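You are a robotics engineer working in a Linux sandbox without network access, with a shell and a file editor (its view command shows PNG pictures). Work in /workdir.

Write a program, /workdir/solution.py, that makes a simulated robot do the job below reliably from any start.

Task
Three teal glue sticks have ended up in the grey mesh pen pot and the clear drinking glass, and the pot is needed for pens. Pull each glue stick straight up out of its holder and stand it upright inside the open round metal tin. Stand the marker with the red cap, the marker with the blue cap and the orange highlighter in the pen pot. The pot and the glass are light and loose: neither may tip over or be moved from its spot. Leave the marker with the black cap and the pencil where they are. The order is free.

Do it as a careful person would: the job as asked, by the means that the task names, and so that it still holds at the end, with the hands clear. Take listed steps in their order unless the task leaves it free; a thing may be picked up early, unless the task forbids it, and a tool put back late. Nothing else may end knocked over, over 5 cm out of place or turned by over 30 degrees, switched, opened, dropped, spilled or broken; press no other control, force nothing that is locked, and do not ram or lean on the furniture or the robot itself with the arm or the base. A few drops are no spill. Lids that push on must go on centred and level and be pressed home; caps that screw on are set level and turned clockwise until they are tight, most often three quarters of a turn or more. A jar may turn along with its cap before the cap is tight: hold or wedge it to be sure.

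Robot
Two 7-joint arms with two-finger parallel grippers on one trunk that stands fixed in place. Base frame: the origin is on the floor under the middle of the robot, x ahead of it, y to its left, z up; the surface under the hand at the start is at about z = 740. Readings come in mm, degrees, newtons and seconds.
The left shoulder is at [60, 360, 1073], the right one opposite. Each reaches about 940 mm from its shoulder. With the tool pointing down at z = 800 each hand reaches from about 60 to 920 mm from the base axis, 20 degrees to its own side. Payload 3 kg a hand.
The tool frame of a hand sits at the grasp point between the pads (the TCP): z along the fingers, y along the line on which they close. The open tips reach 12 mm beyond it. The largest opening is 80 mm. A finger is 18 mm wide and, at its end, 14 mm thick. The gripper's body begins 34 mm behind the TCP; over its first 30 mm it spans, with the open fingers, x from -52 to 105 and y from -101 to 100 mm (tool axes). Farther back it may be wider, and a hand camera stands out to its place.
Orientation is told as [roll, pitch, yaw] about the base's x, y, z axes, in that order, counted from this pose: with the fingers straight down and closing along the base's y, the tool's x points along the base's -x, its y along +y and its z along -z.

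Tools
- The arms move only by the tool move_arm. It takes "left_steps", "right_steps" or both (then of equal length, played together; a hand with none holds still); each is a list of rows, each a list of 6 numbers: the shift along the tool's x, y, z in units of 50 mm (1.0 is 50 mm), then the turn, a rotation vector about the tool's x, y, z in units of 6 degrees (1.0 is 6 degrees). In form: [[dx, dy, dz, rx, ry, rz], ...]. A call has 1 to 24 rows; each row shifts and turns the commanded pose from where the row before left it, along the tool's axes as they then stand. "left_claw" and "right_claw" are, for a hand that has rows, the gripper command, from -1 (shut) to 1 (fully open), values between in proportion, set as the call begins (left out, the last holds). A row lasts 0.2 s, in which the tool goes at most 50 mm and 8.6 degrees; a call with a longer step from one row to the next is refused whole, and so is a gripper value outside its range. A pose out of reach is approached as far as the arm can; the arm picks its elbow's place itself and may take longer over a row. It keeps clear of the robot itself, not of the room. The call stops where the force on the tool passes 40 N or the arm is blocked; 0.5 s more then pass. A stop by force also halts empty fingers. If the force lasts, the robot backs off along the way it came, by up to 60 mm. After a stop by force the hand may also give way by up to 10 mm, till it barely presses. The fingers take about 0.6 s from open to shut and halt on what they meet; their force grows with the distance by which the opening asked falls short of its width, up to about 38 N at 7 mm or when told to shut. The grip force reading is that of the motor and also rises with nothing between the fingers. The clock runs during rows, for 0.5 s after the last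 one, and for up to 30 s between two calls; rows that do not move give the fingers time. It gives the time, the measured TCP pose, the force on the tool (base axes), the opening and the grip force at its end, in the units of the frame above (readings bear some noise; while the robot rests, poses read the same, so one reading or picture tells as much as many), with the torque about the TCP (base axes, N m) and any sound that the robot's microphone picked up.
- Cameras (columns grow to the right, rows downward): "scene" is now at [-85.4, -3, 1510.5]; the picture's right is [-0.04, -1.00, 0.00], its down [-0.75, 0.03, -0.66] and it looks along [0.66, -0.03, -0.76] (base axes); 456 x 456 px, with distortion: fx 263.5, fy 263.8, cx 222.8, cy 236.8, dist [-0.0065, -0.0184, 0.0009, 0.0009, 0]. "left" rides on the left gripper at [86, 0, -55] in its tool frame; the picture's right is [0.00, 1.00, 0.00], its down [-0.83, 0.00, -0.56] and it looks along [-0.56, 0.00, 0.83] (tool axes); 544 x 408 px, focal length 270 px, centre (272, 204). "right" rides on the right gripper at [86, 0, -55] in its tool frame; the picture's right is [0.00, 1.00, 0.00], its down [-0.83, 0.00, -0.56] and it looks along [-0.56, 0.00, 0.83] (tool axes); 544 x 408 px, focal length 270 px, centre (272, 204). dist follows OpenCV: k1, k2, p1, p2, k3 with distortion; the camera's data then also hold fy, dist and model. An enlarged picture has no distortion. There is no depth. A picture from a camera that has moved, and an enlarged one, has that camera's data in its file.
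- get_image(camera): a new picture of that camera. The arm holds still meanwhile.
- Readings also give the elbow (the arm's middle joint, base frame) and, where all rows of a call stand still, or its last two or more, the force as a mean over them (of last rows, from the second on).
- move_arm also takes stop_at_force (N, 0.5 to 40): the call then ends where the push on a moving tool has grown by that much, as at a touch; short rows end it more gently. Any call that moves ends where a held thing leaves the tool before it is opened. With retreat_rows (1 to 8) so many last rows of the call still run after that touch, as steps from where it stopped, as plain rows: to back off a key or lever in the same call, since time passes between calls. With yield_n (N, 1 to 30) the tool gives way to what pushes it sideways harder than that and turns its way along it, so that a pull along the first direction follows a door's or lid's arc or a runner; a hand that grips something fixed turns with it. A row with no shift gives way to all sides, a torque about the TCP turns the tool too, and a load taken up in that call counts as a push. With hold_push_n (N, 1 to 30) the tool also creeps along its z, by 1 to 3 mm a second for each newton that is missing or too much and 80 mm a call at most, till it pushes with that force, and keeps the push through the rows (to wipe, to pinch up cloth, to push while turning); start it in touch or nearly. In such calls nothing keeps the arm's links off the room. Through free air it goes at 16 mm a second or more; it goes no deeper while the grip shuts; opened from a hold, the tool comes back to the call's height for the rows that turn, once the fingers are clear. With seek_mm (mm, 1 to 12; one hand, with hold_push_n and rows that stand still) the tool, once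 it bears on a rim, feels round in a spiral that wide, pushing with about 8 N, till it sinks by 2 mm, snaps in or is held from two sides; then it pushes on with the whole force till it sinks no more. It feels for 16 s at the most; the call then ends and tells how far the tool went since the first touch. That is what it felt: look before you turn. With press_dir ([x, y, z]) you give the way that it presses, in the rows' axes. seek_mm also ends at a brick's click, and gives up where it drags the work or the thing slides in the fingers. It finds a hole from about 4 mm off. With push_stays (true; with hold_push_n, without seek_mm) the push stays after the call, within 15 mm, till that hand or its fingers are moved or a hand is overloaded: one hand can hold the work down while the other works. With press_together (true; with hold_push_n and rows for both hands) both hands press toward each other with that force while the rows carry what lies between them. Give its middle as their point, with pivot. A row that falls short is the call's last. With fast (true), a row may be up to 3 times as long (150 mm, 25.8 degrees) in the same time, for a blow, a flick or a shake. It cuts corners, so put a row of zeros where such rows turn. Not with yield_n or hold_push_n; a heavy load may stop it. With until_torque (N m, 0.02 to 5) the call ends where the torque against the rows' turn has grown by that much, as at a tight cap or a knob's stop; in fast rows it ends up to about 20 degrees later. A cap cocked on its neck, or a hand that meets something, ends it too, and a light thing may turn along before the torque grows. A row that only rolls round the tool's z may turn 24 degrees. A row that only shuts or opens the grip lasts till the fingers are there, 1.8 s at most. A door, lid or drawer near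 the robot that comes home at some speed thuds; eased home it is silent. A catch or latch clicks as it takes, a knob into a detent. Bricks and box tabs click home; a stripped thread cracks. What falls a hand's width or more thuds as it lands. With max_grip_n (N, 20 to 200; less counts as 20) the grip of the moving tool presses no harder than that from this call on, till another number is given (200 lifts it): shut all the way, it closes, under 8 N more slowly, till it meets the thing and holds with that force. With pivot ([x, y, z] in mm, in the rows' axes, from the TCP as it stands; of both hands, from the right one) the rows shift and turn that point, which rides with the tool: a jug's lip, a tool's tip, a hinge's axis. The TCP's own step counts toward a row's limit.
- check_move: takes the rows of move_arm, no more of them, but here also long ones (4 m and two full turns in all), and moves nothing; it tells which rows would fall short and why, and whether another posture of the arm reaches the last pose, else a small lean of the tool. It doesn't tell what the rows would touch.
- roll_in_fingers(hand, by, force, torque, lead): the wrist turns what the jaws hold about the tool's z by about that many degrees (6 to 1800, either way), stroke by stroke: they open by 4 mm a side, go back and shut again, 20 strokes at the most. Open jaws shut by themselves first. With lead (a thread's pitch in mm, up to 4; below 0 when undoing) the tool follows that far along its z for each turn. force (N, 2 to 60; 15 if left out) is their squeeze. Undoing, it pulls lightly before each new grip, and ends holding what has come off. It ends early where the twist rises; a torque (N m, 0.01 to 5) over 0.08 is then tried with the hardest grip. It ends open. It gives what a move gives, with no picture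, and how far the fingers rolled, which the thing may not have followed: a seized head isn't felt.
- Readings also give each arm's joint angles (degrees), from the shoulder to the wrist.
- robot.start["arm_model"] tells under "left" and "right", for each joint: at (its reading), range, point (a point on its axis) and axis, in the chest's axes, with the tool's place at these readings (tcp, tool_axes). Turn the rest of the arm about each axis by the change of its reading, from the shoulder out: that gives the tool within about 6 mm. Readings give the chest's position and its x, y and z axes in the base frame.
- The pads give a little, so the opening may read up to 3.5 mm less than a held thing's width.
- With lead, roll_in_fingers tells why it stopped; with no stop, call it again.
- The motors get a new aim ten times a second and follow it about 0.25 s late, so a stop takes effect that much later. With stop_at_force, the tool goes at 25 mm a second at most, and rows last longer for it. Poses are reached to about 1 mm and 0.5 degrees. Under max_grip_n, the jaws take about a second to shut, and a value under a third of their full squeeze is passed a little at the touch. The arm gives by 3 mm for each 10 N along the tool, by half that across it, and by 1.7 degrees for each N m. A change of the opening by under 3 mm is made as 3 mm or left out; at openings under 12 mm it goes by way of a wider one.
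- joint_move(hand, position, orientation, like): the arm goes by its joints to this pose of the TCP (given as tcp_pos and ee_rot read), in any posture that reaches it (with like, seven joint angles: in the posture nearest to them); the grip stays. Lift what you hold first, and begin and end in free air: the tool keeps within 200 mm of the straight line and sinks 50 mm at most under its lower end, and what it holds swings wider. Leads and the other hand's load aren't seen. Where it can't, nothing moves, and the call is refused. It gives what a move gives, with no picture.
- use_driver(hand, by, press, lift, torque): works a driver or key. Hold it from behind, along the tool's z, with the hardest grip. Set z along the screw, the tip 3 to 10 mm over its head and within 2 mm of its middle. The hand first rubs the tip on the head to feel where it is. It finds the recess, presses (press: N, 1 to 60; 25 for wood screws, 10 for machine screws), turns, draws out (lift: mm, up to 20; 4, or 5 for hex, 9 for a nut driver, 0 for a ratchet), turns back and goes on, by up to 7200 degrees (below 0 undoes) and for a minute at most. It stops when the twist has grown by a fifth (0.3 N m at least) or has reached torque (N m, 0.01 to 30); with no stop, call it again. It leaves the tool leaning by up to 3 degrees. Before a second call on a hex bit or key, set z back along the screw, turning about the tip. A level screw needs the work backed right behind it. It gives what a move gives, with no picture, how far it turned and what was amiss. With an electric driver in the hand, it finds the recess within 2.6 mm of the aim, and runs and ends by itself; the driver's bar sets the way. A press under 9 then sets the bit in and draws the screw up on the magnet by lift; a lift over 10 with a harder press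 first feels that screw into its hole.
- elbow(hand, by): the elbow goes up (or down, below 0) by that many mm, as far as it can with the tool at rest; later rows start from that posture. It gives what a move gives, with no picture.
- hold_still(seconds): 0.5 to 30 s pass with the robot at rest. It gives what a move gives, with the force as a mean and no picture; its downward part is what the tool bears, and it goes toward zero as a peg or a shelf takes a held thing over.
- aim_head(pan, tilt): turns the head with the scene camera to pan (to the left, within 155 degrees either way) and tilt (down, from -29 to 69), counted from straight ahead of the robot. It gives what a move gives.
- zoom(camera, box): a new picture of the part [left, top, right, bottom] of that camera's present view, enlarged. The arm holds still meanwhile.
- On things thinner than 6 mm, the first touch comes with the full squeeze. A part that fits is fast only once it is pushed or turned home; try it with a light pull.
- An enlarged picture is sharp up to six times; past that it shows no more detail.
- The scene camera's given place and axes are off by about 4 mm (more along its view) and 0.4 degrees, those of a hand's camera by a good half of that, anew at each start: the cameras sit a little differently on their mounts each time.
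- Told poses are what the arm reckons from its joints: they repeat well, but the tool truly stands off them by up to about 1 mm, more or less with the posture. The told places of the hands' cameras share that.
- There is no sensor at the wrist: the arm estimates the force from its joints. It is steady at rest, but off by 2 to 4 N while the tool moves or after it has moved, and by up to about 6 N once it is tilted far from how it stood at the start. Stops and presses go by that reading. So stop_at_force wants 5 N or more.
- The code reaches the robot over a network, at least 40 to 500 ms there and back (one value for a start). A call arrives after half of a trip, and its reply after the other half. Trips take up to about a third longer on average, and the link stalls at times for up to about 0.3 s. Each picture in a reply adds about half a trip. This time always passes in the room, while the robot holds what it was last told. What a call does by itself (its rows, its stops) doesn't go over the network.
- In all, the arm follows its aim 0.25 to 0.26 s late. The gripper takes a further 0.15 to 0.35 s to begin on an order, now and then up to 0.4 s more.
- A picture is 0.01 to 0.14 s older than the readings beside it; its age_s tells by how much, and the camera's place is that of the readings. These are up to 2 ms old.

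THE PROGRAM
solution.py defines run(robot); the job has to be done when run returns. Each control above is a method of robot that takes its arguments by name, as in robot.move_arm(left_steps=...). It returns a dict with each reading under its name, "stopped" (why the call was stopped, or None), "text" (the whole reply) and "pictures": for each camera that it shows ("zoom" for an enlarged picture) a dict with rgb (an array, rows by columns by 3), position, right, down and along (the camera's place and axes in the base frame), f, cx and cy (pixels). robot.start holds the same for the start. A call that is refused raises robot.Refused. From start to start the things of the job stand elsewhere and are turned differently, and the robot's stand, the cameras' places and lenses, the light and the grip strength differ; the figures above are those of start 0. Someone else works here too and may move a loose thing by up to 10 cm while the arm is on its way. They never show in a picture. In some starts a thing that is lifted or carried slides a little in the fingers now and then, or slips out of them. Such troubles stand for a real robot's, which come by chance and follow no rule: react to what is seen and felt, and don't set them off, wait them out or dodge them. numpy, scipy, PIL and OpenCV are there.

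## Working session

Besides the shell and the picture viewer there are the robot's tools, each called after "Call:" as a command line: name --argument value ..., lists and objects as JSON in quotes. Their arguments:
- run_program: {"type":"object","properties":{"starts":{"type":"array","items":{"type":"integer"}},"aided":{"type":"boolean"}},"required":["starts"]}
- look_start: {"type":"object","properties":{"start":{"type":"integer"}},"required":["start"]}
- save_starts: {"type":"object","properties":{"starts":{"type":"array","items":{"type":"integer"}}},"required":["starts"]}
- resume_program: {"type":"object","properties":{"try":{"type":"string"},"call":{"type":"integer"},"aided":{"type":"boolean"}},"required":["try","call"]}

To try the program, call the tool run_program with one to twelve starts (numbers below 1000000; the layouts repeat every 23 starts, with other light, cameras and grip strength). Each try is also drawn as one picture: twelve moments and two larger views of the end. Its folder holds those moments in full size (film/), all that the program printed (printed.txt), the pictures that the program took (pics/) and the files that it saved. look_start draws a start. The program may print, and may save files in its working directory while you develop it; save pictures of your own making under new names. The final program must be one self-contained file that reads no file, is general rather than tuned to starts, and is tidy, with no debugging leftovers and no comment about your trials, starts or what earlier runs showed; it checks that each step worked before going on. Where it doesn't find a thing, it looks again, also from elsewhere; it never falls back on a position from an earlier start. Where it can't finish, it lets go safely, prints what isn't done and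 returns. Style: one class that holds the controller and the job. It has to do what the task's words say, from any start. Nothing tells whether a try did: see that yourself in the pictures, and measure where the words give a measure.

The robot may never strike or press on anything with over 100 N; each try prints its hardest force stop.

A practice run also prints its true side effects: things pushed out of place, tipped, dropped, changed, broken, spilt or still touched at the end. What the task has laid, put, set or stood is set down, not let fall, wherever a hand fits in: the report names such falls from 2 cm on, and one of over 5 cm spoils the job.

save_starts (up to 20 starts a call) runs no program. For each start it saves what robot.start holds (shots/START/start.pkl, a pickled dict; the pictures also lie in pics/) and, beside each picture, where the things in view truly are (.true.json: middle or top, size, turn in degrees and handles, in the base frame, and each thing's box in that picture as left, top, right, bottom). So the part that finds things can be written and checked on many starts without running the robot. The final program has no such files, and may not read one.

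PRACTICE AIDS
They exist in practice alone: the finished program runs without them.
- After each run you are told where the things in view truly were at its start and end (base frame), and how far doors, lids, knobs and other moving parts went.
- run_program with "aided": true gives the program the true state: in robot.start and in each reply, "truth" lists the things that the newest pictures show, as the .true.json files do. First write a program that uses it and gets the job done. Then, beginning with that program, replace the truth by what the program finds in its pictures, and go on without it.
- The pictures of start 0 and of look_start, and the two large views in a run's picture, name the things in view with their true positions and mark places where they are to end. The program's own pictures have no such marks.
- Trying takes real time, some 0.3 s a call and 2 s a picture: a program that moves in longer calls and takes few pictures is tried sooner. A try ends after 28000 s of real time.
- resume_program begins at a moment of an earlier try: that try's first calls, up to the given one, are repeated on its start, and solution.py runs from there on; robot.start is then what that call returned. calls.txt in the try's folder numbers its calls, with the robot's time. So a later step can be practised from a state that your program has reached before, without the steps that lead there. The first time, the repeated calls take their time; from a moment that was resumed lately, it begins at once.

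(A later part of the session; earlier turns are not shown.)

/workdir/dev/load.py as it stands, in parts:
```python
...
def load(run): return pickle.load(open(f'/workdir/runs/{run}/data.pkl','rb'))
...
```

```bash
cd /workdir; sed -n 780,1100p dev/main.py
```

```text
        height = position[2] - CAMERA_PLACE[2] - DESK - holder.height
        position[:2] += CAMERA_PLACE[0] - holder.radius / 2 - 0.45 * height, side * (holder.radius / 2 + 45)
        arm = position + WRIST * UP - shoulder
        position[:2] -= unit(arm[:2]) * max(np.linalg.norm(arm) - REACH + 15, 0) * 1.1
        self.travel(hand, position)
        return self.snap(hand, self.holder_points(name))

    def near_side(self, hand, name):
        return 1 if self.aim[hand].position[1] > self.holders[name].centre[1] else -1

    def inspect(self, hand, name):
        """Look into a holder from two sides, and note its place and what is in it."""
        self.make_room_for(hand)
        side = self.near_side(hand, name)
        views = [self.look(hand, name, side), self.look(hand, name, -side)]
        self.refit_holder(name, views)
        self.rods = [rod for rod in self.rods if self.holder_of(rod) != name]
        self.find_rods(views, name, 0.28)

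    def nearer_hand(self, point):
        return "left" if point[1] > 70 else "right"

    def take_stock(self, vantage):
        """Find all things anew."""
        for hand in SIDE:
            self.rise(hand)
        self.make_room_for("right")
        views = self.survey(vantage)
        self.map_desk(views)
        self.rods, self.holders = [], {}
        for name, shape in HOLDERS.items():
            centre, quality = self.fit_holder(name, views, (420, -540), (880, 420))
            if quality < shape.sure:
                raise RuntimeError(f"the {name} is not to be seen")
            self.set_holder(name, centre)
        self.find_rods(views, None, 0.55)
        for name in ("glass", "tin", "pot"):
            self.inspect(self.nearer_hand(self.holders[name].centre), name)
        self.find_rods(views, None, 0.42)

    # ---------------------------------------------------------------- planning

    def hand_gap(self, hand, options, rods):
        """For each option, the least distance of the fingers and the hand from other things."""
        positions = np.array([option.position for option in options])
        axes = Rotation.from_euler("yz", [(option.pitch, option.yaw) for option in options],
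                                   degrees=True).as_matrix() * [-1, 1, -1]
        fingers = {width: finger_points(width).reshape(-1, 3)
                   for width in {option.opening for option in options}}
        fingers = np.array([fingers[option.opening] for option in options])
        spheres = hand_spheres()
        wrists = positions - WRIST * axes[..., 2]
        arms = SHOULDER * [1, SIDE[hand], 1] - wrists
        joints = wrists + 88 * unit(arms - (arms * axes[..., 2]).sum(1, keepdims=True) * axes[..., 2])
        tips = positions[:, None] + fingers @ axes.transpose(0, 2, 1)
        body = np.concatenate([positions[:, None] + spheres[:, :3] @ axes.transpose(0, 2, 1),
                               joints[:, None]], 1)
        radii = np.append(spheres[:, 3], 65)
        gaps = [(np.minimum(self.clearance(body, rods), body[..., 2] - DESK) - radii).min(1)]
        gaps += [self.clearance(tips + lift * UP, rods).min(1) for lift in (0, 12, 28)]
        return np.min(gaps, 0)

    def strain(self, hand, position, yaw, pitch):
        """The yaw as the wrist best takes it, and a cost of that pose; None if out of reach."""
        arm = position - WRIST * heading(yaw) * np.sin(np.radians(-pitch)) \
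            + WRIST * UP * np.cos(np.radians(pitch)) - SHOULDER * [1, SIDE[hand], 1]
        low, high = WRIST_TURN
        turn = (SIDE[hand] * (yaw - bearing(arm)) - low) % 360 + low
        length = np.linalg.norm(arm)
        if turn > high or length > REACH + 10:
            return None
        cost = 0.004 * abs(turn) + 0.001 * length + 0.02 * max(length - REACH + 60, 0)
        return Record(yaw=bearing(arm) + SIDE[hand] * turn, cost=cost)

    def best(self, options, hands, rods, enough, above):
        """The reachable option that keeps clearest of other things at the least cost."""
        rated = []
        for hand in hands:
            own = []
            for option in options:
                strain = self.strain(hand, option.position, option.yaw, option.pitch)
                if strain:
                    own.append(Record(**{**vars(option), "hand": hand, "yaw": strain.yaw,
                                         "cost": option.cost + strain.cost}))
            for first in range(0, len(own), 400):
                part = own[first:first + 400]
                for option, gap in zip(part, self.hand_gap(hand, part, rods)):
                    option.gap = min(gap, option.gap)
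                    option.merit = min(option.gap, enough) - option.cost
            rated += own
        rated = sorted((option for option in rated if option.gap > -1.5), key=lambda option: -option.merit)
        for _ in range(12):
            if not rated:
                break
            choice = rated[0]
            self.make_room_for(choice.hand)
            goals = self.route(choice.hand, choice.position + above * UP, choice.yaw, choice.pitch)
            if self.reaches(choice.hand, goals + [(choice.position, choice.yaw, choice.pitch)]):
                return choice
            rated = [option for option in rated if option.hand != choice.hand
                     or np.hypot(option.yaw - choice.yaw, option.pitch - choice.pitch) > 8]
        return None

    def top_grasps(self, rod):
        """Ways to take a standing or leaning rod by its upper end."""
        foot, top = sorted(self.ends(rod), key=lambda end: end[2])
        up, radius = unit(top - foot), rod.kind.radius
        lean = np.degrees(np.arccos(min(up[2], 1)))
        if lean < 3:
            turns = [(yaw, pitch) for yaw in range(0, 360, 15) for pitch in (0, -12)]
        else:
            turns = [(bearing(up) + 90 - 90 * way, way * lean * part)
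                     for way in (1, -1) for part in (0, 0.5, 1)]
        for (yaw, pitch), depth, offset, gap in product(turns, (7, 14), (-5, -2.5, 0, 2.5, 5), (2.2, 5)):
            yield Record(position=top - depth * up + offset * heading(yaw), yaw=yaw, pitch=pitch,
                         opening=2 * (radius + gap), gap=gap,
                         cost=0.12 * abs(offset) + 0.05 * abs(pitch) + 0.08 * (14 - depth))

    def side_grasps(self, rod):
        """Ways to take a lying rod: near an end, so that it can be stood up, or else anywhere."""
        kind, (tail, cap) = rod.kind, self.ends(rod)
        for end, way in ((tail, -1), (cap, 1)):
            outward = way * rod.axis
            for inset, pitch, gap in product((kind.grip, 35, 55), (30, 22, 0), (3, 6, 12)):
                position = end - inset * outward
                angle = np.radians(pitch)
                position[2] = max(position[2] - 2, DESK + 12 * np.cos(angle) + 9 * np.sin(angle) + 1)
                direct = inset == kind.grip and pitch > 0 and (way > 0 or kind.home == "pot")
                yield Record(position=position, yaw=bearing(outward), pitch=pitch, gap=gap,
                             opening=2 * (kind.radius + gap), cost=0.1 * (30 - pitch) if direct else 12)

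    def plan_grasp(self, rod, hands):
        options = list(self.top_grasps(rod) if abs(rod.axis[2]) > 0.5 else self.side_grasps(rod))
        return self.best(options, hands, [other for other in self.rods if other is not rod], 10, HOVER)

    def plan_release(self, place):
        """Where to stand the held rod in a holder, or to put it on the desk if place is None."""
        held, kind = self.held, self.held.kind
        top, foot = sorted(self.ends(held), key=np.linalg.norm)
        down = unit(foot - top)
        pitch, point, rest = -np.degrees(np.arctan2(down[0], down[2])), foot, 0.0
        if place:
            if not -80 < pitch < 45 or (place == "tin" and down @ held.axis > 0):
                return None
            holder = self.holders[place]
            spots = [np.append(holder.centre, DESK + holder.floor) + part * holder.ring * heading(angle)
                     for part, step in ((1, 15), (0.5, 45)) for angle in range(0, 360, step)]
            costs = [0.04 * (holder.centre[0] - spot[0]) for spot in spots]
            yaws, enough = range(-120, 121, 10), min(holder.bore - holder.ring - kind.radius, 14)
        else:
            if abs(pitch) > 40:
                pitch, point, rest = pitch - 90 * np.sign(pitch), (foot + top) / 2, kind.radius
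            spots = [np.array([x, y, DESK + rest]) for x, y in product(range(520, 721, 40), range(-440, 441, 40))
                     if self.map_value("edge", np.array([x, y])) > 90]
            costs = [0.03 * abs(spot[1] - self.holders[kind.home].centre[1]) for spot in spots]
            yaws, enough = (0, 180), 70
        options = []
        for yaw in yaws:
            axes = tool_axes(yaw, pitch)
            points = np.array(spots)[:, None] + (np.linspace(top, foot, 15) - point) @ axes.T
            gaps = self.clearance(points, self.rods).min(1) - kind.radius
            options += [Record(position=spot - axes @ point, yaw=yaw, pitch=pitch, gap=gap, cost=cost,
                               opening=2 * kind.radius + 7, place=place)
                        for spot, cost, gap in zip(spots, costs, gaps) if gap > -1.5]
        return self.best(options, [held.hand], self.rods, enough, 100)

    # ----------------------------------------------------------------- the job

    def fetch(self, rod):
        """Take a rod, after a last look from just above it, and pull it straight up."""
        place = self.holder_of(rod)
        grasp = self.plan_grasp(rod, SIDE)
        if grasp is None:
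            raise RuntimeError(f"no hand can get at the {rod.name}")
        hand = grasp.hand
        aside = [self.look(hand, place, self.near_side(hand, place))] if place else []
        for _ in range(3):
            planned = grasp
            self.travel(hand, grasp.position + HOVER * UP, grasp.yaw, grasp.pitch)
            view = self.snap(hand, self.holder_points(place) if place else cylinder_points(*self.ends(rod), 35))
            if place and self.refit_holder(place, [view]) > 5:
                raise RuntimeError(f"the {place} has been moved")
            self.refit_rod(rod, [view] + aside)
            grasp = self.plan_grasp(rod, [hand])
            if grasp is None:
                raise RuntimeError(f"the {hand} hand cannot get at the {rod.name}")
            if np.linalg.norm(grasp.position - planned.position) < 12 and abs(grasp.yaw - planned.yaw) < 20:
                break
        else:
            raise RuntimeError(f"the {rod.name} shows differently at each look")
        self.set_opening(hand, grasp.opening)
        self.move(hand, [(grasp.position + height * UP, grasp.yaw, grasp.pitch) for height in (HOVER, 32)])
        if self.lower(hand, grasp.position) > 3:
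            raise RuntimeError(f"the fingers met something on their way to the {rod.name}")
        self.set_opening(hand, 0)
        if not -4 < self.opening(hand) - 2 * rod.kind.radius < 2:
            self.set_opening(hand, grasp.opening)
            raise RuntimeError(f"the fingers did not close on the {rod.name}")
        position, axes = self.measured(hand)
        self.rods = [other for other in self.rods if other is not rod]
        self.held = Record(name=rod.name, kind=rod.kind, hand=hand, axis=unit(rod.axis @ axes * [1, 0, 1]),
                           tail=(rod.tail - position) @ axes * [1, 0, 1])
        self.rise(hand)

    def put_down(self, place):
        """Set the held rod down in a holder, or on the desk to be taken again in a better way."""
        hand, name = self.held.hand, self.held.name
        for _ in range(3):
            spot = (place and self.plan_release(place)) or self.plan_release(None)
            if spot is None:
                raise RuntimeError(f"there is no room to put the {name} down")
            above = spot.position.copy()
            above[2] = self.cruise_height(hand, above)
            self.travel(hand, above, spot.yaw, spot.pitch)
            if not self.refit_held():
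                break
        else:
            raise RuntimeError(f"the {name} keeps shifting in the fingers")
        if self.lower(hand, spot.position, beyond=6) > 7:
            raise RuntimeError(f"the {name} met something on its way down")
        rod, self.held = self.carried(), None
        self.rods.append(rod)
        self.set_opening(hand, spot.opening)
        self.rise(hand)
        return spot.place

    def deliver(self):
        """Bring the held rod to its holder, and see that it stands there."""
        hand, name, home = self.held.hand, self.held.name, self.held.kind.home
        self.make_room_for(hand)
        if self.refit_holder(home, [self.look(hand, home, self.near_side(hand, home))]) > 6:
            raise RuntimeError(f"the {home} has been moved")
        count = len(self.contents(home))
        if self.put_down(home) is None:
            raise RuntimeError(f"the {name} was put on the desk for a better grip")
        self.inspect(self.nearer_hand(self.holders[home].centre) if home == "tin" else hand, home)
        if len(self.contents(home)) <= count:
            raise RuntimeError(f"the {name} does not show in the {home}")

    def is_home(self, rod):
        standing = rod.axis[2] > 0.99 if rod.kind.home == "tin" else abs(rod.axis[2]) > 0.5
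        return standing and self.holder_of(rod) == rod.kind.home

    def next_rod(self):
        """Glue sticks come first, those in the pot before the others; then the pens."""
        waiting = [rod for rod in self.rods if not self.is_home(rod)]
        return min(waiting, default=None, key=lambda rod: (
            self.failures.count(rod.name) // 3, rod.kind.home == "pot", self.holder_of(rod) != "pot",
            rod.tail[0]))

    def work(self):
        """Move rods until none of those noted is left to move. Returns how many were moved."""
        moved = 0
        while self.held or self.next_rod():
            if not self.held:
                rod = self.next_rod()
                self.failures.append(rod.name)
                self.fetch(rod)
                self.failures.pop()
            self.deliver()
            moved += 1
        return moved

    def not_done(self):
        return [f"{name} not seen" for name in RODS for _ in range(self.missing(name))] \
            + [f"{rod.name} not standing in the {rod.kind.home}" for rod in self.rods if not self.is_home(rod)]

    def withdraw(self):
        """Put down what is still held, and take the hands out of the way."""
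        if self.held:
            hand = self.held.hand
            try:
                self.rise(hand)
                self.put_down(None)
            except (RuntimeError, self.robot.Refused):
                if self.held:
                    self.lower(hand, self.aim[hand].position * [1, 1, 0] + DESK * UP)
                    self.rods.append(self.carried())
                    self.held = None
                    self.set_opening(hand, 40)
        for hand in SIDE:
            self.rise(hand)
            self.park(hand)

    def run(self):
        """Work until a fresh look at the whole desk shows that nothing is left to do."""
        for attempt in range(SETBACKS):
            try:
                self.take_stock(VANTAGES[attempt % len(VANTAGES)])
                if not self.work() and not self.not_done():
                    break
            except (RuntimeError, self.robot.Refused) as trouble:
                print(f"Looking again: {trouble}.")
        try:
            self.withdraw()
        except (RuntimeError, self.robot.Refused) as trouble:
            print(f"Could not withdraw: {trouble}.")
        left = self.not_done()
        print("Not done: " + "; ".join(left) + "." if left else "Done.")


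def run(robot):
    DeskJob(robot).run()
```

```bash
cd /workdir; cat dev/harness.py dev/load.py dev/calls.py; ls runs/011_start1 runs/011_start1/film
```

```text
# ---- development harness
import pickle, traceback, time as _time
_NM={'glue stick':'glue stick','highlighter':'highlighter','red marker':'marker pen','blue marker':'marker pen'}
_HN={'pot':'pen pot','tin':'cable tin','glass':'tumbler'}
def _r(x,n=1): return np.round(np.asarray(x,float),n).tolist()
class Proxy:
    def __init__(s,robot): s._r=robot; s.start=robot.start; s.Refused=robot.Refused; s.truth=robot.start.get('truth') or []; s.n=0; s.log=[]
    def __getattr__(s,k):
        f=getattr(s._r,k)
        def g(**kw):
            s.n+=1; r=f(**kw)
            if k in('get_image','zoom'): s.truth=r.get('truth') or []
            if k=='check_move' and 'fall short' in r['text']: print('      check:',r['text'][:230].replace('\n',' '))
            if k=='move_arm':
                heard=[l for l in r['text'].split('\n') if 'heard' in l]
                h='left' if 'left_steps' in kw else 'right'
                s.log.append((s.n,r['time'],h,r[h+'_tcp_pos'],r[h+'_ee_rot'],r[h+'_grip_width'],r[h+'_ft_force'],[round(q) for q in r[h+'_joint angles']],r['stopped'],r[h+'_elbow']))
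                if heard or r['stopped']: print('      #%d t%.0f'%(s.n,r['time']),h,r[h+'_tcp_pos'],'F',r[h+'_ft_force'],(r['stopped'] or '')[:60],heard or '')
            return r
        return g
class Dbg(DeskJob):
    def __init__(s,robot):
        super().__init__(Proxy(robot)); s.shots=[]; s.tag='start'
    def say(s,*a): print('#%d t%.0f'%(s.robot.n,s.state['time']),*a)
    def shoot(s,hand,points=None):
        p=super().shoot(hand,points)
        import copy
        s.shots.append(dict(n=s.robot.n,tag=s.tag,hand=hand,pic=p,pose=s.measured(hand),w=s.opening(hand),truth=s.robot.truth,held=copy.deepcopy(s.held),rods=copy.deepcopy(s.rods),holders=copy.deepcopy(s.holders)))
        return p
    def err(s,rod):
        mid=rod.tail+rod.kind.length/2*rod.axis
        T=[t for t in s.robot.truth if t['name']==_NM[rod.name] and 'centre' in t]
        o=f"{rod.name[:4]}{_r(mid,0)} el{np.degrees(np.arcsin(np.clip(rod.axis[2],-1,1))):.0f} az{bearing(rod.axis):.0f}"
        if hasattr(rod,'quality'): o+=f" q{rod.quality:.2f}"
        if T:
            t=min(T,key=lambda t:np.linalg.norm(mid-t['centre']))
            if np.linalg.norm(mid-t['centre'])<40: o+=f" e{_r(mid-t['centre'])} t{t['tilt']}/{t['yaw']:.0f}"
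        return o
    def refit_holder(s,name,views):
        old=s.holders[name].centre
        d=super().refit_holder(name,views)
        T=[t for t in s.robot.truth if t['name']==_HN[name]]
        print('    ',name,_r(s.holders[name].centre),'q%.2f'%s.hq,'d%.1f'%d,'e',_r(s.holders[name].centre-T[0]['centre'][:2]) if T else '')
        return d
    def fit_holder(s,name,views,low,high):
        c,q=super().fit_holder(name,views,low,high); s.hq=q
        if q<.42: print('     weak',name,_r(c) if c is not None else c,'%.2f'%q)
        return c,q
    def find_rod(s,name,views,place):
        r=super().find_rod(name,views,place)
        if r is not None and r.quality>(.15 if place else .35): print('       ?',place,s.err(r))
        return r
    def fit_rod(s,*a):
        r=super().fit_rod(*a); s.rq=r.quality; return r
    def refit_rod(s,rod,views):
        try: super().refit_rod(rod,views)
        finally: rod.quality=s.rq; print('     refit',s.err(rod))
    def rod_score(s,*a):
        r=super().rod_score(*a); s.last=r; return r
    def climb(s,*a,**k):
        r=super().climb(*a,**k); s.lastclimb=r; return r
    def refit_held(s):
        s.tag='held'; before=s.err(s.carried()); r=super().refit_held()
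        print('     held',before,'fit',_r(s.lastclimb[0]),'q%.2f'%s.lastclimb[1],'q0 %.2f'%s.last[0],'-> '+s.err(s.carried()) if r else ''); return r
    def survey(s,v): s.tag='survey'; s.say('SURVEY'); return super().survey(v)
    def inspect(s,hand,name): s.tag='inspect '+name; s.say('inspect',hand,name); super().inspect(hand,name)
    def fetch(s,rod): s.tag='fetch'; s.say('FETCH',s.err(rod)); super().fetch(rod)
    def deliver(s): s.tag='deliver'; s.say('DELIVER w',s.opening(s.held.hand)); super().deliver()
    def best(s,*a):
        t=_time.process_time(); c=super().best(*a)
        print('     plan',(c.hand,_r(c.position),'yaw %.0f pitch %.0f open %.1f gap %.1f cost %.1f'%(c.yaw,c.pitch,c.opening,c.gap,c.cost)) if c else None,'%.1fs'%(_time.process_time()-t)); return c
    def lower(s,hand,position,beyond=0.0):
        r=super().lower(hand,position,beyond); s.say('   lowered off',_r(s.measured(hand)[0]-position),'q',[round(q) for q in s.state[hand+'_joint angles']]); return r
def run(robot):
    j=Dbg(robot)
    try: j.run()
    except BaseException: traceback.print_exc(file=__import__('sys').stdout)
    j.say('END','lowest elbow',min((l[9] for l in j.robot.log),key=lambda e:e[2]))

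    pickle.dump(dict(shots=j.shots,cameras=j.cameras,desk=j.desk,log=j.robot.log,start={k:v for k,v in robot.start.items()}),open('data.pkl','wb'))
import pickle,glob,numpy as np
from PIL import Image, ImageDraw
def load(run): return pickle.load(open(f'/workdir/runs/{run}/data.pkl','rb'))
def sheet(ims,out='/tmp/m.png',cols=4,scale=1,labels=None):
    ims=[Image.fromarray(np.ascontiguousarray(i).astype(np.uint8)).convert('RGB') for i in ims]
    w=max(i.width for i in ims);h=max(i.height for i in ims)
    W=Image.new('RGB',(w*cols,h*((len(ims)+cols-1)//cols))); d=ImageDraw.Draw(W)
    for k,i in enumerate(ims):
        W.paste(i,(w*(k%cols),h*(k//cols)))
        if labels: d.text((w*(k%cols)+3,h*(k//cols)+3),str(labels[k]),fill=(255,0,255))
    if scale!=1: W=W.resize((int(W.width*scale),int(W.height*scale)),Image.LANCZOS)
    W.save(out)
import cv2
def draw(J,view,rgb,rods,col=(255,0,255)):
    import main as M
    im=np.ascontiguousarray(np.clip(rgb,0,255).astype(np.uint8)).copy()
    for r in rods:
        for a,b,rad,c in r.kind.bands:
            P=M.cylinder_points(r.tail+a*r.axis,r.tail+b*r.axis,rad)
            h=cv2.convexHull((np.column_stack(J.project(view,P))*16).astype(np.int32))
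            cv2.polylines(im,[h],True,col,1,cv2.LINE_AA,4)
    return im
def job(run):
    import main as M
    from types import SimpleNamespace as NS
    D=load(run); J=M.DeskJob(NS(start=D['start'])); J.cameras=D['cameras']; J.desk=D['desk']; return J,D
def restore(J,d):
    import copy, main as M
    from base import rpy_of
    J.held,J.rods,J.holders=copy.deepcopy((d['held'],d['rods'],d['holders']))
    h=d['hand']; J.state=dict(J.state); J.state[h+'_tcp_pos']=d['pose'][0]; J.state[h+'_ee_rot']=rpy_of(d['pose'][1]); J.state[h+'_grip_width']=d['w']
    J.shoot=lambda *a:d['pic']
def view(J,d):
    restore(J,d); return J.snap(d['hand'])
import sys,pickle
D=pickle.load(open(f'/workdir/runs/{sys.argv[1]}/data.pkl','rb'))
for l in D['log']:
    if int(sys.argv[2])<=l[0]<=int(sys.argv[3]): print(*l[:8],(l[8] or '')[:70])
runs/011_start1:
calls.txt
data.pkl
film
film.png
pics
printed.txt
solution.py

runs/011_start1/film:
00_0s.png
01_38s.png
02_68s.png
03_104s.png
04_155s.png
05_198s.png
06_278s.png
07_353s.png
08_493s.png
09_689s.png
10_765s.png
11_853s.png
```

```bash
cd /workdir/dev; python3 -c "
from load import *
D=load('011_start1'); m=D['start']['arm_model']
import pprint; pprint.pprint(m,width=160,compact=True)
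"; cat ../runs/014_start0/printed.txt | head -60
```

```text
{'left': {'at': [3.01, -16.0, 5.88, 128.69, 1.7, 67.15, 8.02],
          'axis': [[0.0, 0.0, -1.0], [0.0526, 0.9986, 0.0], [0.2753, -0.0145, -0.9612], [0.1506, 0.9882, 0.0282], [-0.9132, 0.1281, 0.3868],
                   [0.1393, 0.9902, 0.0009], [-0.0017, -0.0007, 1.0]],
          'point': [[60.0, 360.0, 0.0], [60.0, 360.0, 0.0], [-27.0, 364.6, 303.8], [51.3, 352.0, 326.4], [433.2, 295.9, 253.9], [433.2, 295.9, 253.9],
                    [520.6, 283.7, 147.0]],
          'range': [[-164.0, 164.0], [-99.0, 99.0], [-164.0, 164.0], [6.0, 174.0], [-164.0, 164.0], [-33.0, 179.0], [-209.0, 119.0]],
          'slides': [False, False, False, False, False, False, False],
          'tcp': [520.7, 283.7, 47.0],
          'tool_axes': [[-1.0, -0.0001, -0.0017], [-0.0001, 1.0, 0.0007], [0.0017, 0.0007, -1.0]]},
 'right': {'at': [12.11, -7.26, 5.82, 127.59, 0.87, 59.6, 17.39],
           'axis': [[0.0, 0.0, 1.0], [-0.2097, 0.9778, 0.0], [-0.1236, -0.0265, 0.992], [-0.307, 0.9516, -0.0128], [0.8232, 0.2588, -0.5054],
                    [-0.2997, 0.954, 0.0002], [0.0005, 0.0004, -1.0]],
           'point': [[60.0, -360.0, 0.0], [60.0, -360.0, 0.0], [21.0, -368.4, 313.5], [98.8, -343.1, 323.8], [454.3, -230.1, 200.9], [454.3, -230.1, 200.9],
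                     [538.3, -203.7, 94.0]],
           'range': [[-164.0, 164.0], [-99.0, 99.0], [-164.0, 164.0], [6.0, 174.0], [-164.0, 164.0], [-33.0, 179.0], [-209.0, 119.0]],
           'slides': [False, False, False, False, False, False, False],
           'tcp': [538.4, -203.6, -6.0],
           'tool_axes': [[-1.0, -0.001, -0.0005], [-0.001, 1.0, 0.0004], [0.0005, 0.0004, -1.0]]}}
```

```bash
cd /workdir/dev; cp main.py main_011.py; cat base.py | head -60; python3 -c "
from load import *
D=load('011_start4')
for s in D['shots']: print(s['n'],s['tag'],s['hand'],s['pic']['rgb'].shape,round(s['pic']['f']),s['held'].name if s['held'] else '')
s=[s for s in D['shots'] if s['tag']=='held'][3]
for t in s['truth']: print(t)
"
```

```text
import numpy as np, time, pickle
from scipy.spatial.transform import Rotation as Rot
R0=np.diag([-1.,1.,-1.])
def rot_of(rpy): return Rot.from_euler('xyz',rpy,degrees=True).as_matrix()@R0
def rpy_of(R): return Rot.from_matrix(R@R0).as_euler('xyz',degrees=True)
def ori(yaw,pitch=0): return rot_of([0,pitch,yaw])
class B:
    def __init__(s,robot):
        s.r=robot; s.last=robot.start; s.aim={h:s.pose(h) for h in ('left','right')}
    def pose(s,h): return np.array(s.last[h+'_tcp_pos'],float),rot_of(s.last[h+'_ee_rot'])
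    def rows(s,p0,Ra,p,R,step=45,turn=8):
        p=np.array(p,float)
        rv=Rot.from_matrix(Ra.T@R).as_rotvec()
        n=int(max(1,np.ceil(np.linalg.norm(p-p0)/step),np.ceil(np.degrees(np.linalg.norm(rv))/turn)))
        out=[];Rc=Ra
        for i in range(n):
            out.append(list(Rc.T@(p-p0)/n/50)+list(np.degrees(rv)/n/6))
            Rc=Rc@Rot.from_rotvec(rv/n).as_matrix()
        return [[float(x) for x in r] for r in out]
    def show(s,h,tag=''):
        L=s.last
        print(tag,h,L[h+'_tcp_pos'],L[h+'_ee_rot'],'w',L[h+'_grip_width'],L[h+'_grip_force'],'F',L[h+'_ft_force'],'q',[round(x) for x in L[h+'_joint angles']],L['stopped'] or '','t',L['time'],[l for l in L['text'].split('\n') if 'sound' in l or 'heard' in l] or '')
    def path(s,h,poses,claw=None,step=45,**kw):
        p0,Ra=s.aim[h]; rows=[]
        for p,R in poses:
            if R is None: R=Ra
            rows+=s.rows(p0,Ra,p,R,step); p0,Ra=np.array(p,float),R
        while rows:
            a={h+'_steps':rows[:24]}; rows=rows[24:]
            if claw is not None: a[h+'_claw']=claw
            s.last=s.r.move_arm(**a,**kw)
            if s.last['stopped']: break
        s.show(h,'go %s'%np.round(p0,1))
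        s.aim[h]=(p0,Ra)
        if s.last['stopped'] or np.linalg.norm(s.pose(h)[0]-p0)>4: s.aim[h]=s.pose(h)
        return s.last
    def go(s,h,p,R=None,**kw): return s.path(h,[(p,R)],**kw)
    def grip(s,h,w,**kw):
        s.last=s.r.move_arm(**{h+'_steps':[[0]*6],h+'_claw':w/40-1},**kw); s.show(h,'grip %s'%w)
    def truth(s,name,cam='scene'):
        return [t for t in s.last['truth'] if t['name']==name]
    def tr(s,names=('glue stick','pen pot','tumbler','cable tin','marker pen','highlighter')):
        print('   T:',' '.join('%s%s/%s/%s'%(t['name'][:4],[int(x) for x in t['centre']],t['yaw'],t['tilt']) for t in s.last['truth'] if t['name'] in names))
CAMP=np.array([86.,0,-55]); a_=np.radians(34.2)
CAMR=np.array([[0,1,0],[-np.cos(a_),0,-np.sin(a_)],[-np.sin(a_),0,np.cos(a_)]]).T  # columns right,down,along in tool
def look(cam,target,down):
    cam=np.array(cam,float); al=np.array(target,float)-cam; al/=np.linalg.norm(al)
    d=np.array(down,float); d-=al*(d@al); d/=np.linalg.norm(d)
    Rc=np.c_[np.cross(d,al),d,al]
    R=Rc@CAMR.T
    return cam-R@CAMP,R
def project(pic,P):
    d=np.asarray(P,float)-pic['position']; z=d@pic['along']
    return np.stack([pic['cx']+pic['f']*(d@pic['right'])/z,pic['cy']+pic['f']*(d@pic['down'])/z],-1)
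class Rec(B):
    def __init__(s,robot):
        super().__init__(robot); s.data=[]; s.show=lambda *a:None
        for h in ('left','right'): s.data.append(dict(tag='start',hand=h,pic=robot.start['pictures'][h],pose=s.pose(h),w=robot.start[h+'_grip_width'],truth=robot.start['truth']))
    def snap(s,h,tag,pts=None):
        p,R=s.pose(h)
3 survey left (408, 544, 3) 270 
5 survey right (408, 544, 3) 270 
7 survey right (408, 544, 3) 270 
9 survey left (408, 544, 3) 270 
12 inspect glass right (408, 544, 3) 668 
14 inspect glass right (408, 544, 3) 673 
16 inspect tin right (408, 544, 3) 482 
18 inspect tin right (408, 544, 3) 480 
20 inspect pot right (408, 544, 3) 664 
22 inspect pot right (408, 544, 3) 668 
25 fetch right (408, 544, 3) 587 
27 fetch right (408, 544, 3) 480 
39 deliver right (408, 544, 3) 471 glue stick
42 held right (408, 544, 3) 392 glue stick
51 inspect tin right (408, 544, 3) 428 
53 inspect tin right (408, 544, 3) 426 
56 fetch right (408, 544, 3) 584 
58 fetch right (408, 544, 3) 464 
69 deliver right (408, 544, 3) 473 glue stick
72 held right (408, 544, 3) 403 glue stick
82 inspect tin right (408, 544, 3) 428 
84 inspect tin right (408, 544, 3) 428 
87 fetch right (408, 544, 3) 593 
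89 fetch right (408, 544, 3) 473 
104 deliver right (408, 544, 3) 460 glue stick
107 held right (408, 544, 3) 388 glue stick
115 inspect tin right (408, 544, 3) 426 
117 inspect tin right (408, 544, 3) 426 
121 fetch left (408, 544, 3) 360 
134 survey left (408, 544, 3) 270 
136 survey right (408, 544, 3) 270 
138 survey right (408, 544, 3) 270 
140 survey left (408, 544, 3) 270 
143 inspect glass right (408, 544, 3) 673 
145 inspect glass right (408, 544, 3) 677 
147 inspect tin right (408, 544, 3) 480 
149 inspect tin right (408, 544, 3) 480 
151 inspect pot right (408, 544, 3) 587 
153 inspect pot right (408, 544, 3) 587 
157 fetch right (408, 544, 3) 330 
168 deliver right (408, 544, 3) 721 red marker
171 held right (408, 544, 3) 270 red marker
174 held right (408, 544, 3) 270 red marker
181 inspect pot right (408, 544, 3) 574 
183 inspect pot right (408, 544, 3) 578 
187 fetch left (408, 544, 3) 327 
198 deliver left (408, 544, 3) 694 blue marker
201 held left (408, 544, 3) 270 blue marker
207 held left (408, 544, 3) 270 blue marker
214 inspect pot left (408, 544, 3) 574 
216 inspect pot left (408, 544, 3) 572 
221 fetch right (408, 544, 3) 362 
232 deliver right (408, 544, 3) 694 highlighter
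235 held right (408, 544, 3) 270 highlighter
238 held right (408, 544, 3) 270 highlighter
246 inspect pot right (408, 544, 3) 574 
248 inspect pot right (408, 544, 3) 574 
250 survey left (408, 544, 3) 270 
252 survey right (408, 544, 3) 270 
254 survey right (408, 544, 3) 270 
256 survey left (408, 544, 3) 270 
259 inspect glass right (408, 544, 3) 668 
261 inspect glass right (408, 544, 3) 673 
263 inspect tin right (408, 544, 3) 480 
265 inspect tin right (408, 544, 3) 480 
267 inspect pot right (408, 544, 3) 664 
269 inspect pot right (408, 544, 3) 664 
{'name': 'glue stick', 'centre': [657.0, -144.0, 792.0], 'size': [25.0, 24.0, 97.0], 'yaw': -70.0, 'tilt': 0, 'foot_top_z': [744.0, 841.0]}
{'name': 'tin', 'top': [626.0, -144.0, 744.0], 'size': [115.0, 115.0], 'yaw': -90.0}
{'name': 'glue stick', 'centre': [632.0, -176.0, 792.0], 'size': [25.0, 24.0, 97.0], 'yaw': -70.0, 'tilt': 0, 'foot_top_z': [744.0, 841.0]}
{'name': 'glue stick', 'centre': [634.0, -113.0, 792.0], 'size': [25.0, 24.0, 97.0], 'yaw': -155.0, 'tilt': 0, 'foot_top_z': [744.0, 841.0]}
{'name': 'marker pen', 'centre': [712.0, 4.0, 936.0], 'size': [135.0, 20.0, 18.0], 'yaw': 80.0, 'tilt': 90, 'foot_top_z': [868.0, 1004.0]}
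{'name': 'pen pot', 'centre': [690.0, 0.0, 789.0], 'size': [80.0, 80.0, 98.0], 'yaw': -90.0, 'tilt': 0, 'foot_top_z': [740.0, 838.0]}
{'name': 'highlighter', 'centre': [648.0, 105.0, 748.0], 'size': [122.0, 17.0, 17.0], 'yaw': 168.0, 'tilt': 0, 'foot_top_z': [740.0, 757.0]}
{'name': 'marker pen', 'centre': [658.0, 230.0, 749.0], 'size': [135.0, 20.0, 18.0], 'yaw': 119.0, 'tilt': 0, 'foot_top_z': [740.0, 758.0]}
{'name': 'tumbler', 'centre': [680.0, -350.0, 786.0], 'size': [80.0, 78.0, 92.0], 'yaw': -90.0, 'tilt': 0, 'foot_top_z': [740.0, 832.0]}
{'name': 'cable tin', 'centre': [626.0, -144.0, 775.0], 'size': [160.0, 160.0, 70.0], 'yaw': -90.0, 'tilt': 0, 'foot_top_z': [740.0, 810.0]}
{'name': 'backing of the grow sticker', 'centre': [850.0, -23.0, 740.0], 'size': [134.0, 72.0, 0.0], 'yaw': -59.0, 'tilt': 0, 'foot_top_z': [740.0, 740.0]}
{'name': 'clear grow sticker', 'centre': [855.0, -31.0, 740.0], 'size': [110.0, 60.0, 0.0], 'yaw': -59.0, 'tilt': 0, 'foot_top_z': [740.0, 741.0]}
{'name': 'clear explore sticker', 'centre': [811.0, 119.0, 740.0], 'size': [110.0, 60.0, 0.0], 'yaw': -97.0, 'tilt': 0, 'foot_top_z': [740.0, 741.0]}
{'name': 'backing of the explore sticker', 'centre': [812.0, 128.0, 740.0], 'size': [134.0, 72.0, 0.0], 'yaw': -97.0, 'tilt': 0, 'foot_top_z': [740.0, 740.0]}
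{'name': 'backing of the cables sticker', 'centre': [822.0, -185.0, 740.0], 'size': [134.0, 72.0, 0.0], 'yaw': -106.0, 'tilt': 0, 'foot_top_z': [740.0, 740.0]}
{'name': 'clear cables sticker', 'centre': [819.0, -194.0, 740.0], 'size': [110.0, 60.0, 0.0], 'yaw': -106.0, 'tilt': 0, 'foot_top_z': [740.0, 741.0]}
```

```bash
cd /workdir/dev; for r in 010_start0 011_start4 011_start7; do echo $r; python3 calls.py $r 0 2000 | awk '{print}' | python3 -c "
import sys,re,ast
for l in sys.stdin:
    m=re.findall(r'\[[^\]]*\]',l); rot=ast.literal_eval(m[1]); q=ast.literal_eval(m[3])
    if abs(rot[1])<1 and abs(rot[2])<1 and 'F' not in l: print(l.split()[0],l.split()[2][0],q[0],q[1],q[2],q[4],end=' | ')
print()
" | cut -c1-2200; done
```

```text
010_start0
1 l 3 -23 -6 -3 | 2 l 6 -19 -2 -1 | 4 r 13 -8 16 2 | 6 r 3 -19 0 0 | 8 l 15 -8 14 2 | 10 l 2 -23 -6 -2 | 11 r 2 24 0 0 | 13 r -6 25 -3 2 | 15 r 4 10 1 0 | 17 r 14 16 8 -3 | 19 r 15 34 6 -4 | 21 r 25 46 8 -6 | 24 r 20 46 6 -6 | 27 r 20 46 6 -6 | 28 r 20 48 6 -6 | 29 r 20 48 6 -6 | 30 r 20 48 6 -6 | 31 r 20 48 6 -6 | 32 r 20 50 6 -6 | 33 r 20 51 6 -6 | 34 r 20 51 6 -6 | 35 r 20 41 7 -5 | 36 r 15 17 7 -2 | 53 r 16 21 6 -3 | 55 r 4 15 1 0 | 58 r 21 50 5 -4 | 61 r 21 50 5 -4 | 62 r 21 50 5 -4 | 63 r 21 52 5 -4 | 64 r 21 52 5 -4 | 65 r 21 52 5 -4 | 66 r 21 52 5 -4 | 67 r 21 54 4 -4 | 68 r 21 55 4 -4 | 69 r 21 55 4 -4 | 70 r 21 46 5 -4 | 71 r 17 17 5 -2 | 80 r 5 15 0 0 | 82 r 16 21 5 -2 | 85 r -2 33 -1 1 | 88 r -2 33 -1 1 | 89 r -2 33 -1 1 | 90 r -2 35 -1 1 | 91 r -2 35 -1 1 | 92 r -2 38 -1 1 | 93 r -2 38 -1 1 | 94 r -2 38 -1 1 | 95 r -2 38 -1 1 | 96 r -2 38 -1 1 | 97 r -2 38 -1 1 | 98 r -2 32 -1 1 | 99 r -2 27 -1 1 | 100 l 2 -5 -7 -1 | 102 r 15 3 9 0 | 104 r 1 -5 -5 -1 | 106 l 16 3 9 0 | 108 l 3 -23 -7 -3 | 109 r 4 24 -2 1 | 111 r -5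 25 -5 3 | 113 r 6 10 -1 0 | 115 r 16 16 6 -2 | 117 r 16 38 4 -3 | 119 r 25 48 6 -4 | 122 r -3 33 0 0 | 125 r -3 33 0 0 | 126 r -3 35 0 0 | 127 r -3 36 0 0 | 128 r -3 38 0 0 | 129 r -3 39 0 0 | 130 r -3 39 0 0 | 131 r -3 28 0 0 | 132 r 3 12 2 -1 | 143 r 14 21 8 -4 | 145 r 2 15 3 -1 | 147 r -3 -23 -1 0 | 161 l 18 41 13 -9 | 175 l 9 49 29 -23 | 177 l 17 49 29 -23 | 192 l 8 42 30 -21 | 206 l -7 60 60 -50 | 208 l 2 60 60 -50 | 221 l -10 55 65 -49 | 235 l 2 61 61 -51 | 237 l -7 60 61 -51 | 239 l -109 54 119 -46 | 240 l -106 52 123 -44 | 242 r 12 -14 23 6 | 244 r 3 -28 6 3 | 246 l -76 30 116 -30 | 248 l -109 54 119 -46 | 249 r -5 -28 -4 -3 | 251 r -13 -20 -16 -8 | 253 l -100 49 117 -43 | 255 r 10 -8 19 3 | 257 r 0 -19 3 1 | 259 l -70 29 108 -30 | 261 l -109 55 119 -46 | 262 r 0 24 2 -1 | 264 r -9 25 -1 1 | 266 r 1 10 4 -1 | 268 r 12 16 10 -4 | 270 r 13 34 9 -5 | 272 r 23 45 10 -7 | 274 r 0 -23 -4 -2 | 
011_start4
1 l 0 -23 -4 -2 | 2 l 3 -19 1 0 | 4 r 14 -8 15 2 | 6 r 4 -19 0 0 | 8 l 13 -8 16 2 | 10 l 0 -22 -4 -2 | 11 r 5 17 2 -1 | 13 r -3 16 -2 1 | 15 r 9 5 5 -1 | 17 r 19 16 12 -4 | 19 r 18 29 9 -5 | 21 r 28 42 10 -8 | 24 r 28 47 10 -8 | 26 r 23 42 9 -8 | 29 r 23 42 9 -8 | 30 r 23 44 9 -8 | 31 r 23 46 8 -8 | 32 r 23 46 8 -8 | 33 r 23 46 8 -8 | 34 r 23 46 8 -8 | 35 r 24 47 8 -8 | 36 r 23 47 8 -8 | 37 r 23 36 9 -6 | 38 r 20 16 10 -4 | 50 r 21 20 9 -4 | 52 r 10 10 4 -1 | 55 r 20 33 7 -5 | 57 r 24 45 7 -6 | 60 r 24 45 7 -6 | 61 r 24 45 7 -6 | 62 r 24 47 7 -6 | 63 r 24 47 7 -6 | 64 r 25 49 6 -6 | 65 r 25 50 6 -6 | 66 r 25 50 6 -6 | 67 r 24 40 7 -5 | 68 r 22 16 8 -3 | 81 r 10 10 3 0 | 83 r 21 20 8 -4 | 86 r 5 21 2 0 | 103 r 8 7 5 -1 | 114 r 18 20 12 -5 | 116 r 7 10 7 -2 | 118 r -2 -22 -2 -1 | 132 l 7 -23 -10 -4 | 133 l 7 -5 -11 -1 | 135 r 10 3 14 -1 | 137 r -4 -5 -1 0 | 139 l 20 3 4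 0 | 141 l 9 -23 -12 -5 | 142 r -4 16 -1 0 | 144 r 4 17 3 -1 | 146 r 8 6 6 -1 | 148 r 19 16 12 -4 | 150 r 17 34 9 -6 | 152 r 28 47 10 -8 | 167 r 28 40 10 -7 | 180 r 42 43 -10 8 | 182 r 36 30 -12 7 | 184 r 22 -25 -25 -11 | 197 l 33 23 -7 3 | 213 l 56 35 -38 24 | 215 l 56 47 -32 24 | 217 l 49 -34 -47 -27 | 231 r 58 40 -32 21 | 245 r 46 31 -25 15 | 247 r 48 44 -20 15 | 249 l 51 -36 -40 -25 | 251 r 58 -14 -21 -6 | 253 r 45 -33 -34 -20 | 255 l 66 -14 -30 -8 | 257 l 49 -34 -47 -27 | 258 r 47 22 -43 19 | 260 r 37 23 -46 20 | 262 r 56 7 -43 7 | 264 r 64 18 -35 14 | 266 r 53 34 -34 21 | 268 r 53 46 -28 21 | 270 r 46 -32 -45 -24 | 
011_start7
1 l 5 -23 -9 -4 | 2 l 8 -19 -4 -2 | 4 r 16 -8 13 2 | 6 r 6 -19 -2 -1 | 8 l 18 -8 12 2 | 10 l 4 -23 -8 -3 | 11 r 7 25 0 0 | 13 r -2 24 -3 2 | 15 r 8 8 1 0 | 17 r 18 15 8 -3 | 19 r 19 38 6 -4 | 21 r 28 45 8 -6 | 24 r 27 47 7 -6 | 30 r 24 53 6 -6 | 31 r 24 53 6 -6 | 32 r 24 55 6 -6 | 33 r 24 55 6 -6 | 34 r 24 55 6 -6 | 35 r 24 55 6 -6 | 36 r 24 56 6 -6 | 37 r 24 56 6 -6 | 38 r 24 46 6 -5 | 39 r 19 16 7 -2 | 52 r 19 20 6 -2 | 54 r 8 12 1 0 | 57 r 20 42 4 -3 | 59 r 25 55 4 -4 | 62 r 25 55 4 -4 | 63 r 25 55 4 -4 | 64 r 25 58 4 -4 | 65 r 25 58 4 -4 | 66 r 25 57 4 -4 | 67 r 25 58 4 -4 | 68 r 25 60 4 -4 | 69 r 25 61 4 -4 | 70 r 25 61 4 -4 | 71 r 25 52 4 -3 | 72 r 20 16 5 -2 | 81 r 9 13 -1 0 | 83 r 20 20 5 -2 | 86 r 6 29 0 0 | 91 r 2 33 -1 1 | 94 r 2 33 -1 1 | 95 r 2 33 -1 1 | 96 r 2 35 -1 1 | 97 r 2 38 -1 1 | 98 r 2 38 -1 1 | 99 r 2 38 -1 1 | 100 r 2 39 -1 1 | 101 r 2 39 -1 1 | 102 r 2 28 -1 0 | 103 r 7 10 1 0 | 114 r 18 19 7 -4 | 116 r 6 12 2 -1 | 118 r 0 -23 -4 -2 | 133 l 4 -23 -7 -3 | 134 l 4 -5 -8 -1 | 136 r 11 2 13 -1 | 138 r -2 -6 -2 0 | 140 l 17 3 7 0 | 142 l 5 -23 -8 -4 | 143 r -3 24 -2 1 | 145 r 6 24 1 -1 | 147 r 7 7 2 0 | 149 r 17 15 8 -3 |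 151 r 19 42 6 -5 | 153 r 27 47 7 -6 | 155 r 3 -23 -7 -3 | 160 l 4 -23 -8 -3 | 161 l 9 -28 0 0 | 163 r 17 -13 18 5 | 165 r 8 -28 1 1 | 167 l 18 -13 17 5 | 169 l 5 -23 -8 -3 | 170 r 6 24 1 0 | 172 r -3 24 -2 1 | 174 r 6 7 2 -1 | 176 r 17 15 9 -3 | 178 r 18 43 7 -6 | 180 r 27 47 8 -6 | 182 r 4 -23 -8 -4 | 197 l 4 -23 -8 -3 | 198 l 7 -19 -3 -1 | 200 r 17 -8 12 2 | 202 r 6 -19 -2 -1 | 204 l 17 -8 12 2 | 206 l 4 -23 -7 -3 | 207 r 7 24 -1 0 | 209 r -1 24 -4 2 | 211 r 8 7 1 0 | 213 r 18 15 7 -3 | 215 r 19 42 6 -5 | 217 r 28 47 7 -6 | 219 r 4 -23 -7 -3 | 235 l 16 36 11 -7 | 247 l 37 46 -7 5 | 249 l 30 40 -8 6 | 262 l 30 33 -7 4 | 278 l 50 45 -38 27 | 280 l 54 50 -34 27 | 292 l 52 37 -37 23 | 302 l 51 48 -28 22 | 304 l 46 42 -31 22 | 306 l 42 -30 -42 -22 | 307 l 51 -9 -53 -8 | 309 r 15 3 9 -1 | 311 r 1 -6 -6 -1 | 313 l 59 3 -36 2 | 315 l 46 -32 -45 -24 | 316 r 0 24 -5 2 | 318 r 8 24 -2 1 | 320 r 10 7 -2 0 | 322 r 20 15 5 -2 | 324 r 20 38 4 -3 | 326 r 29 45 6 -4 | 328 r 8 -23 -11 -5 | 
```

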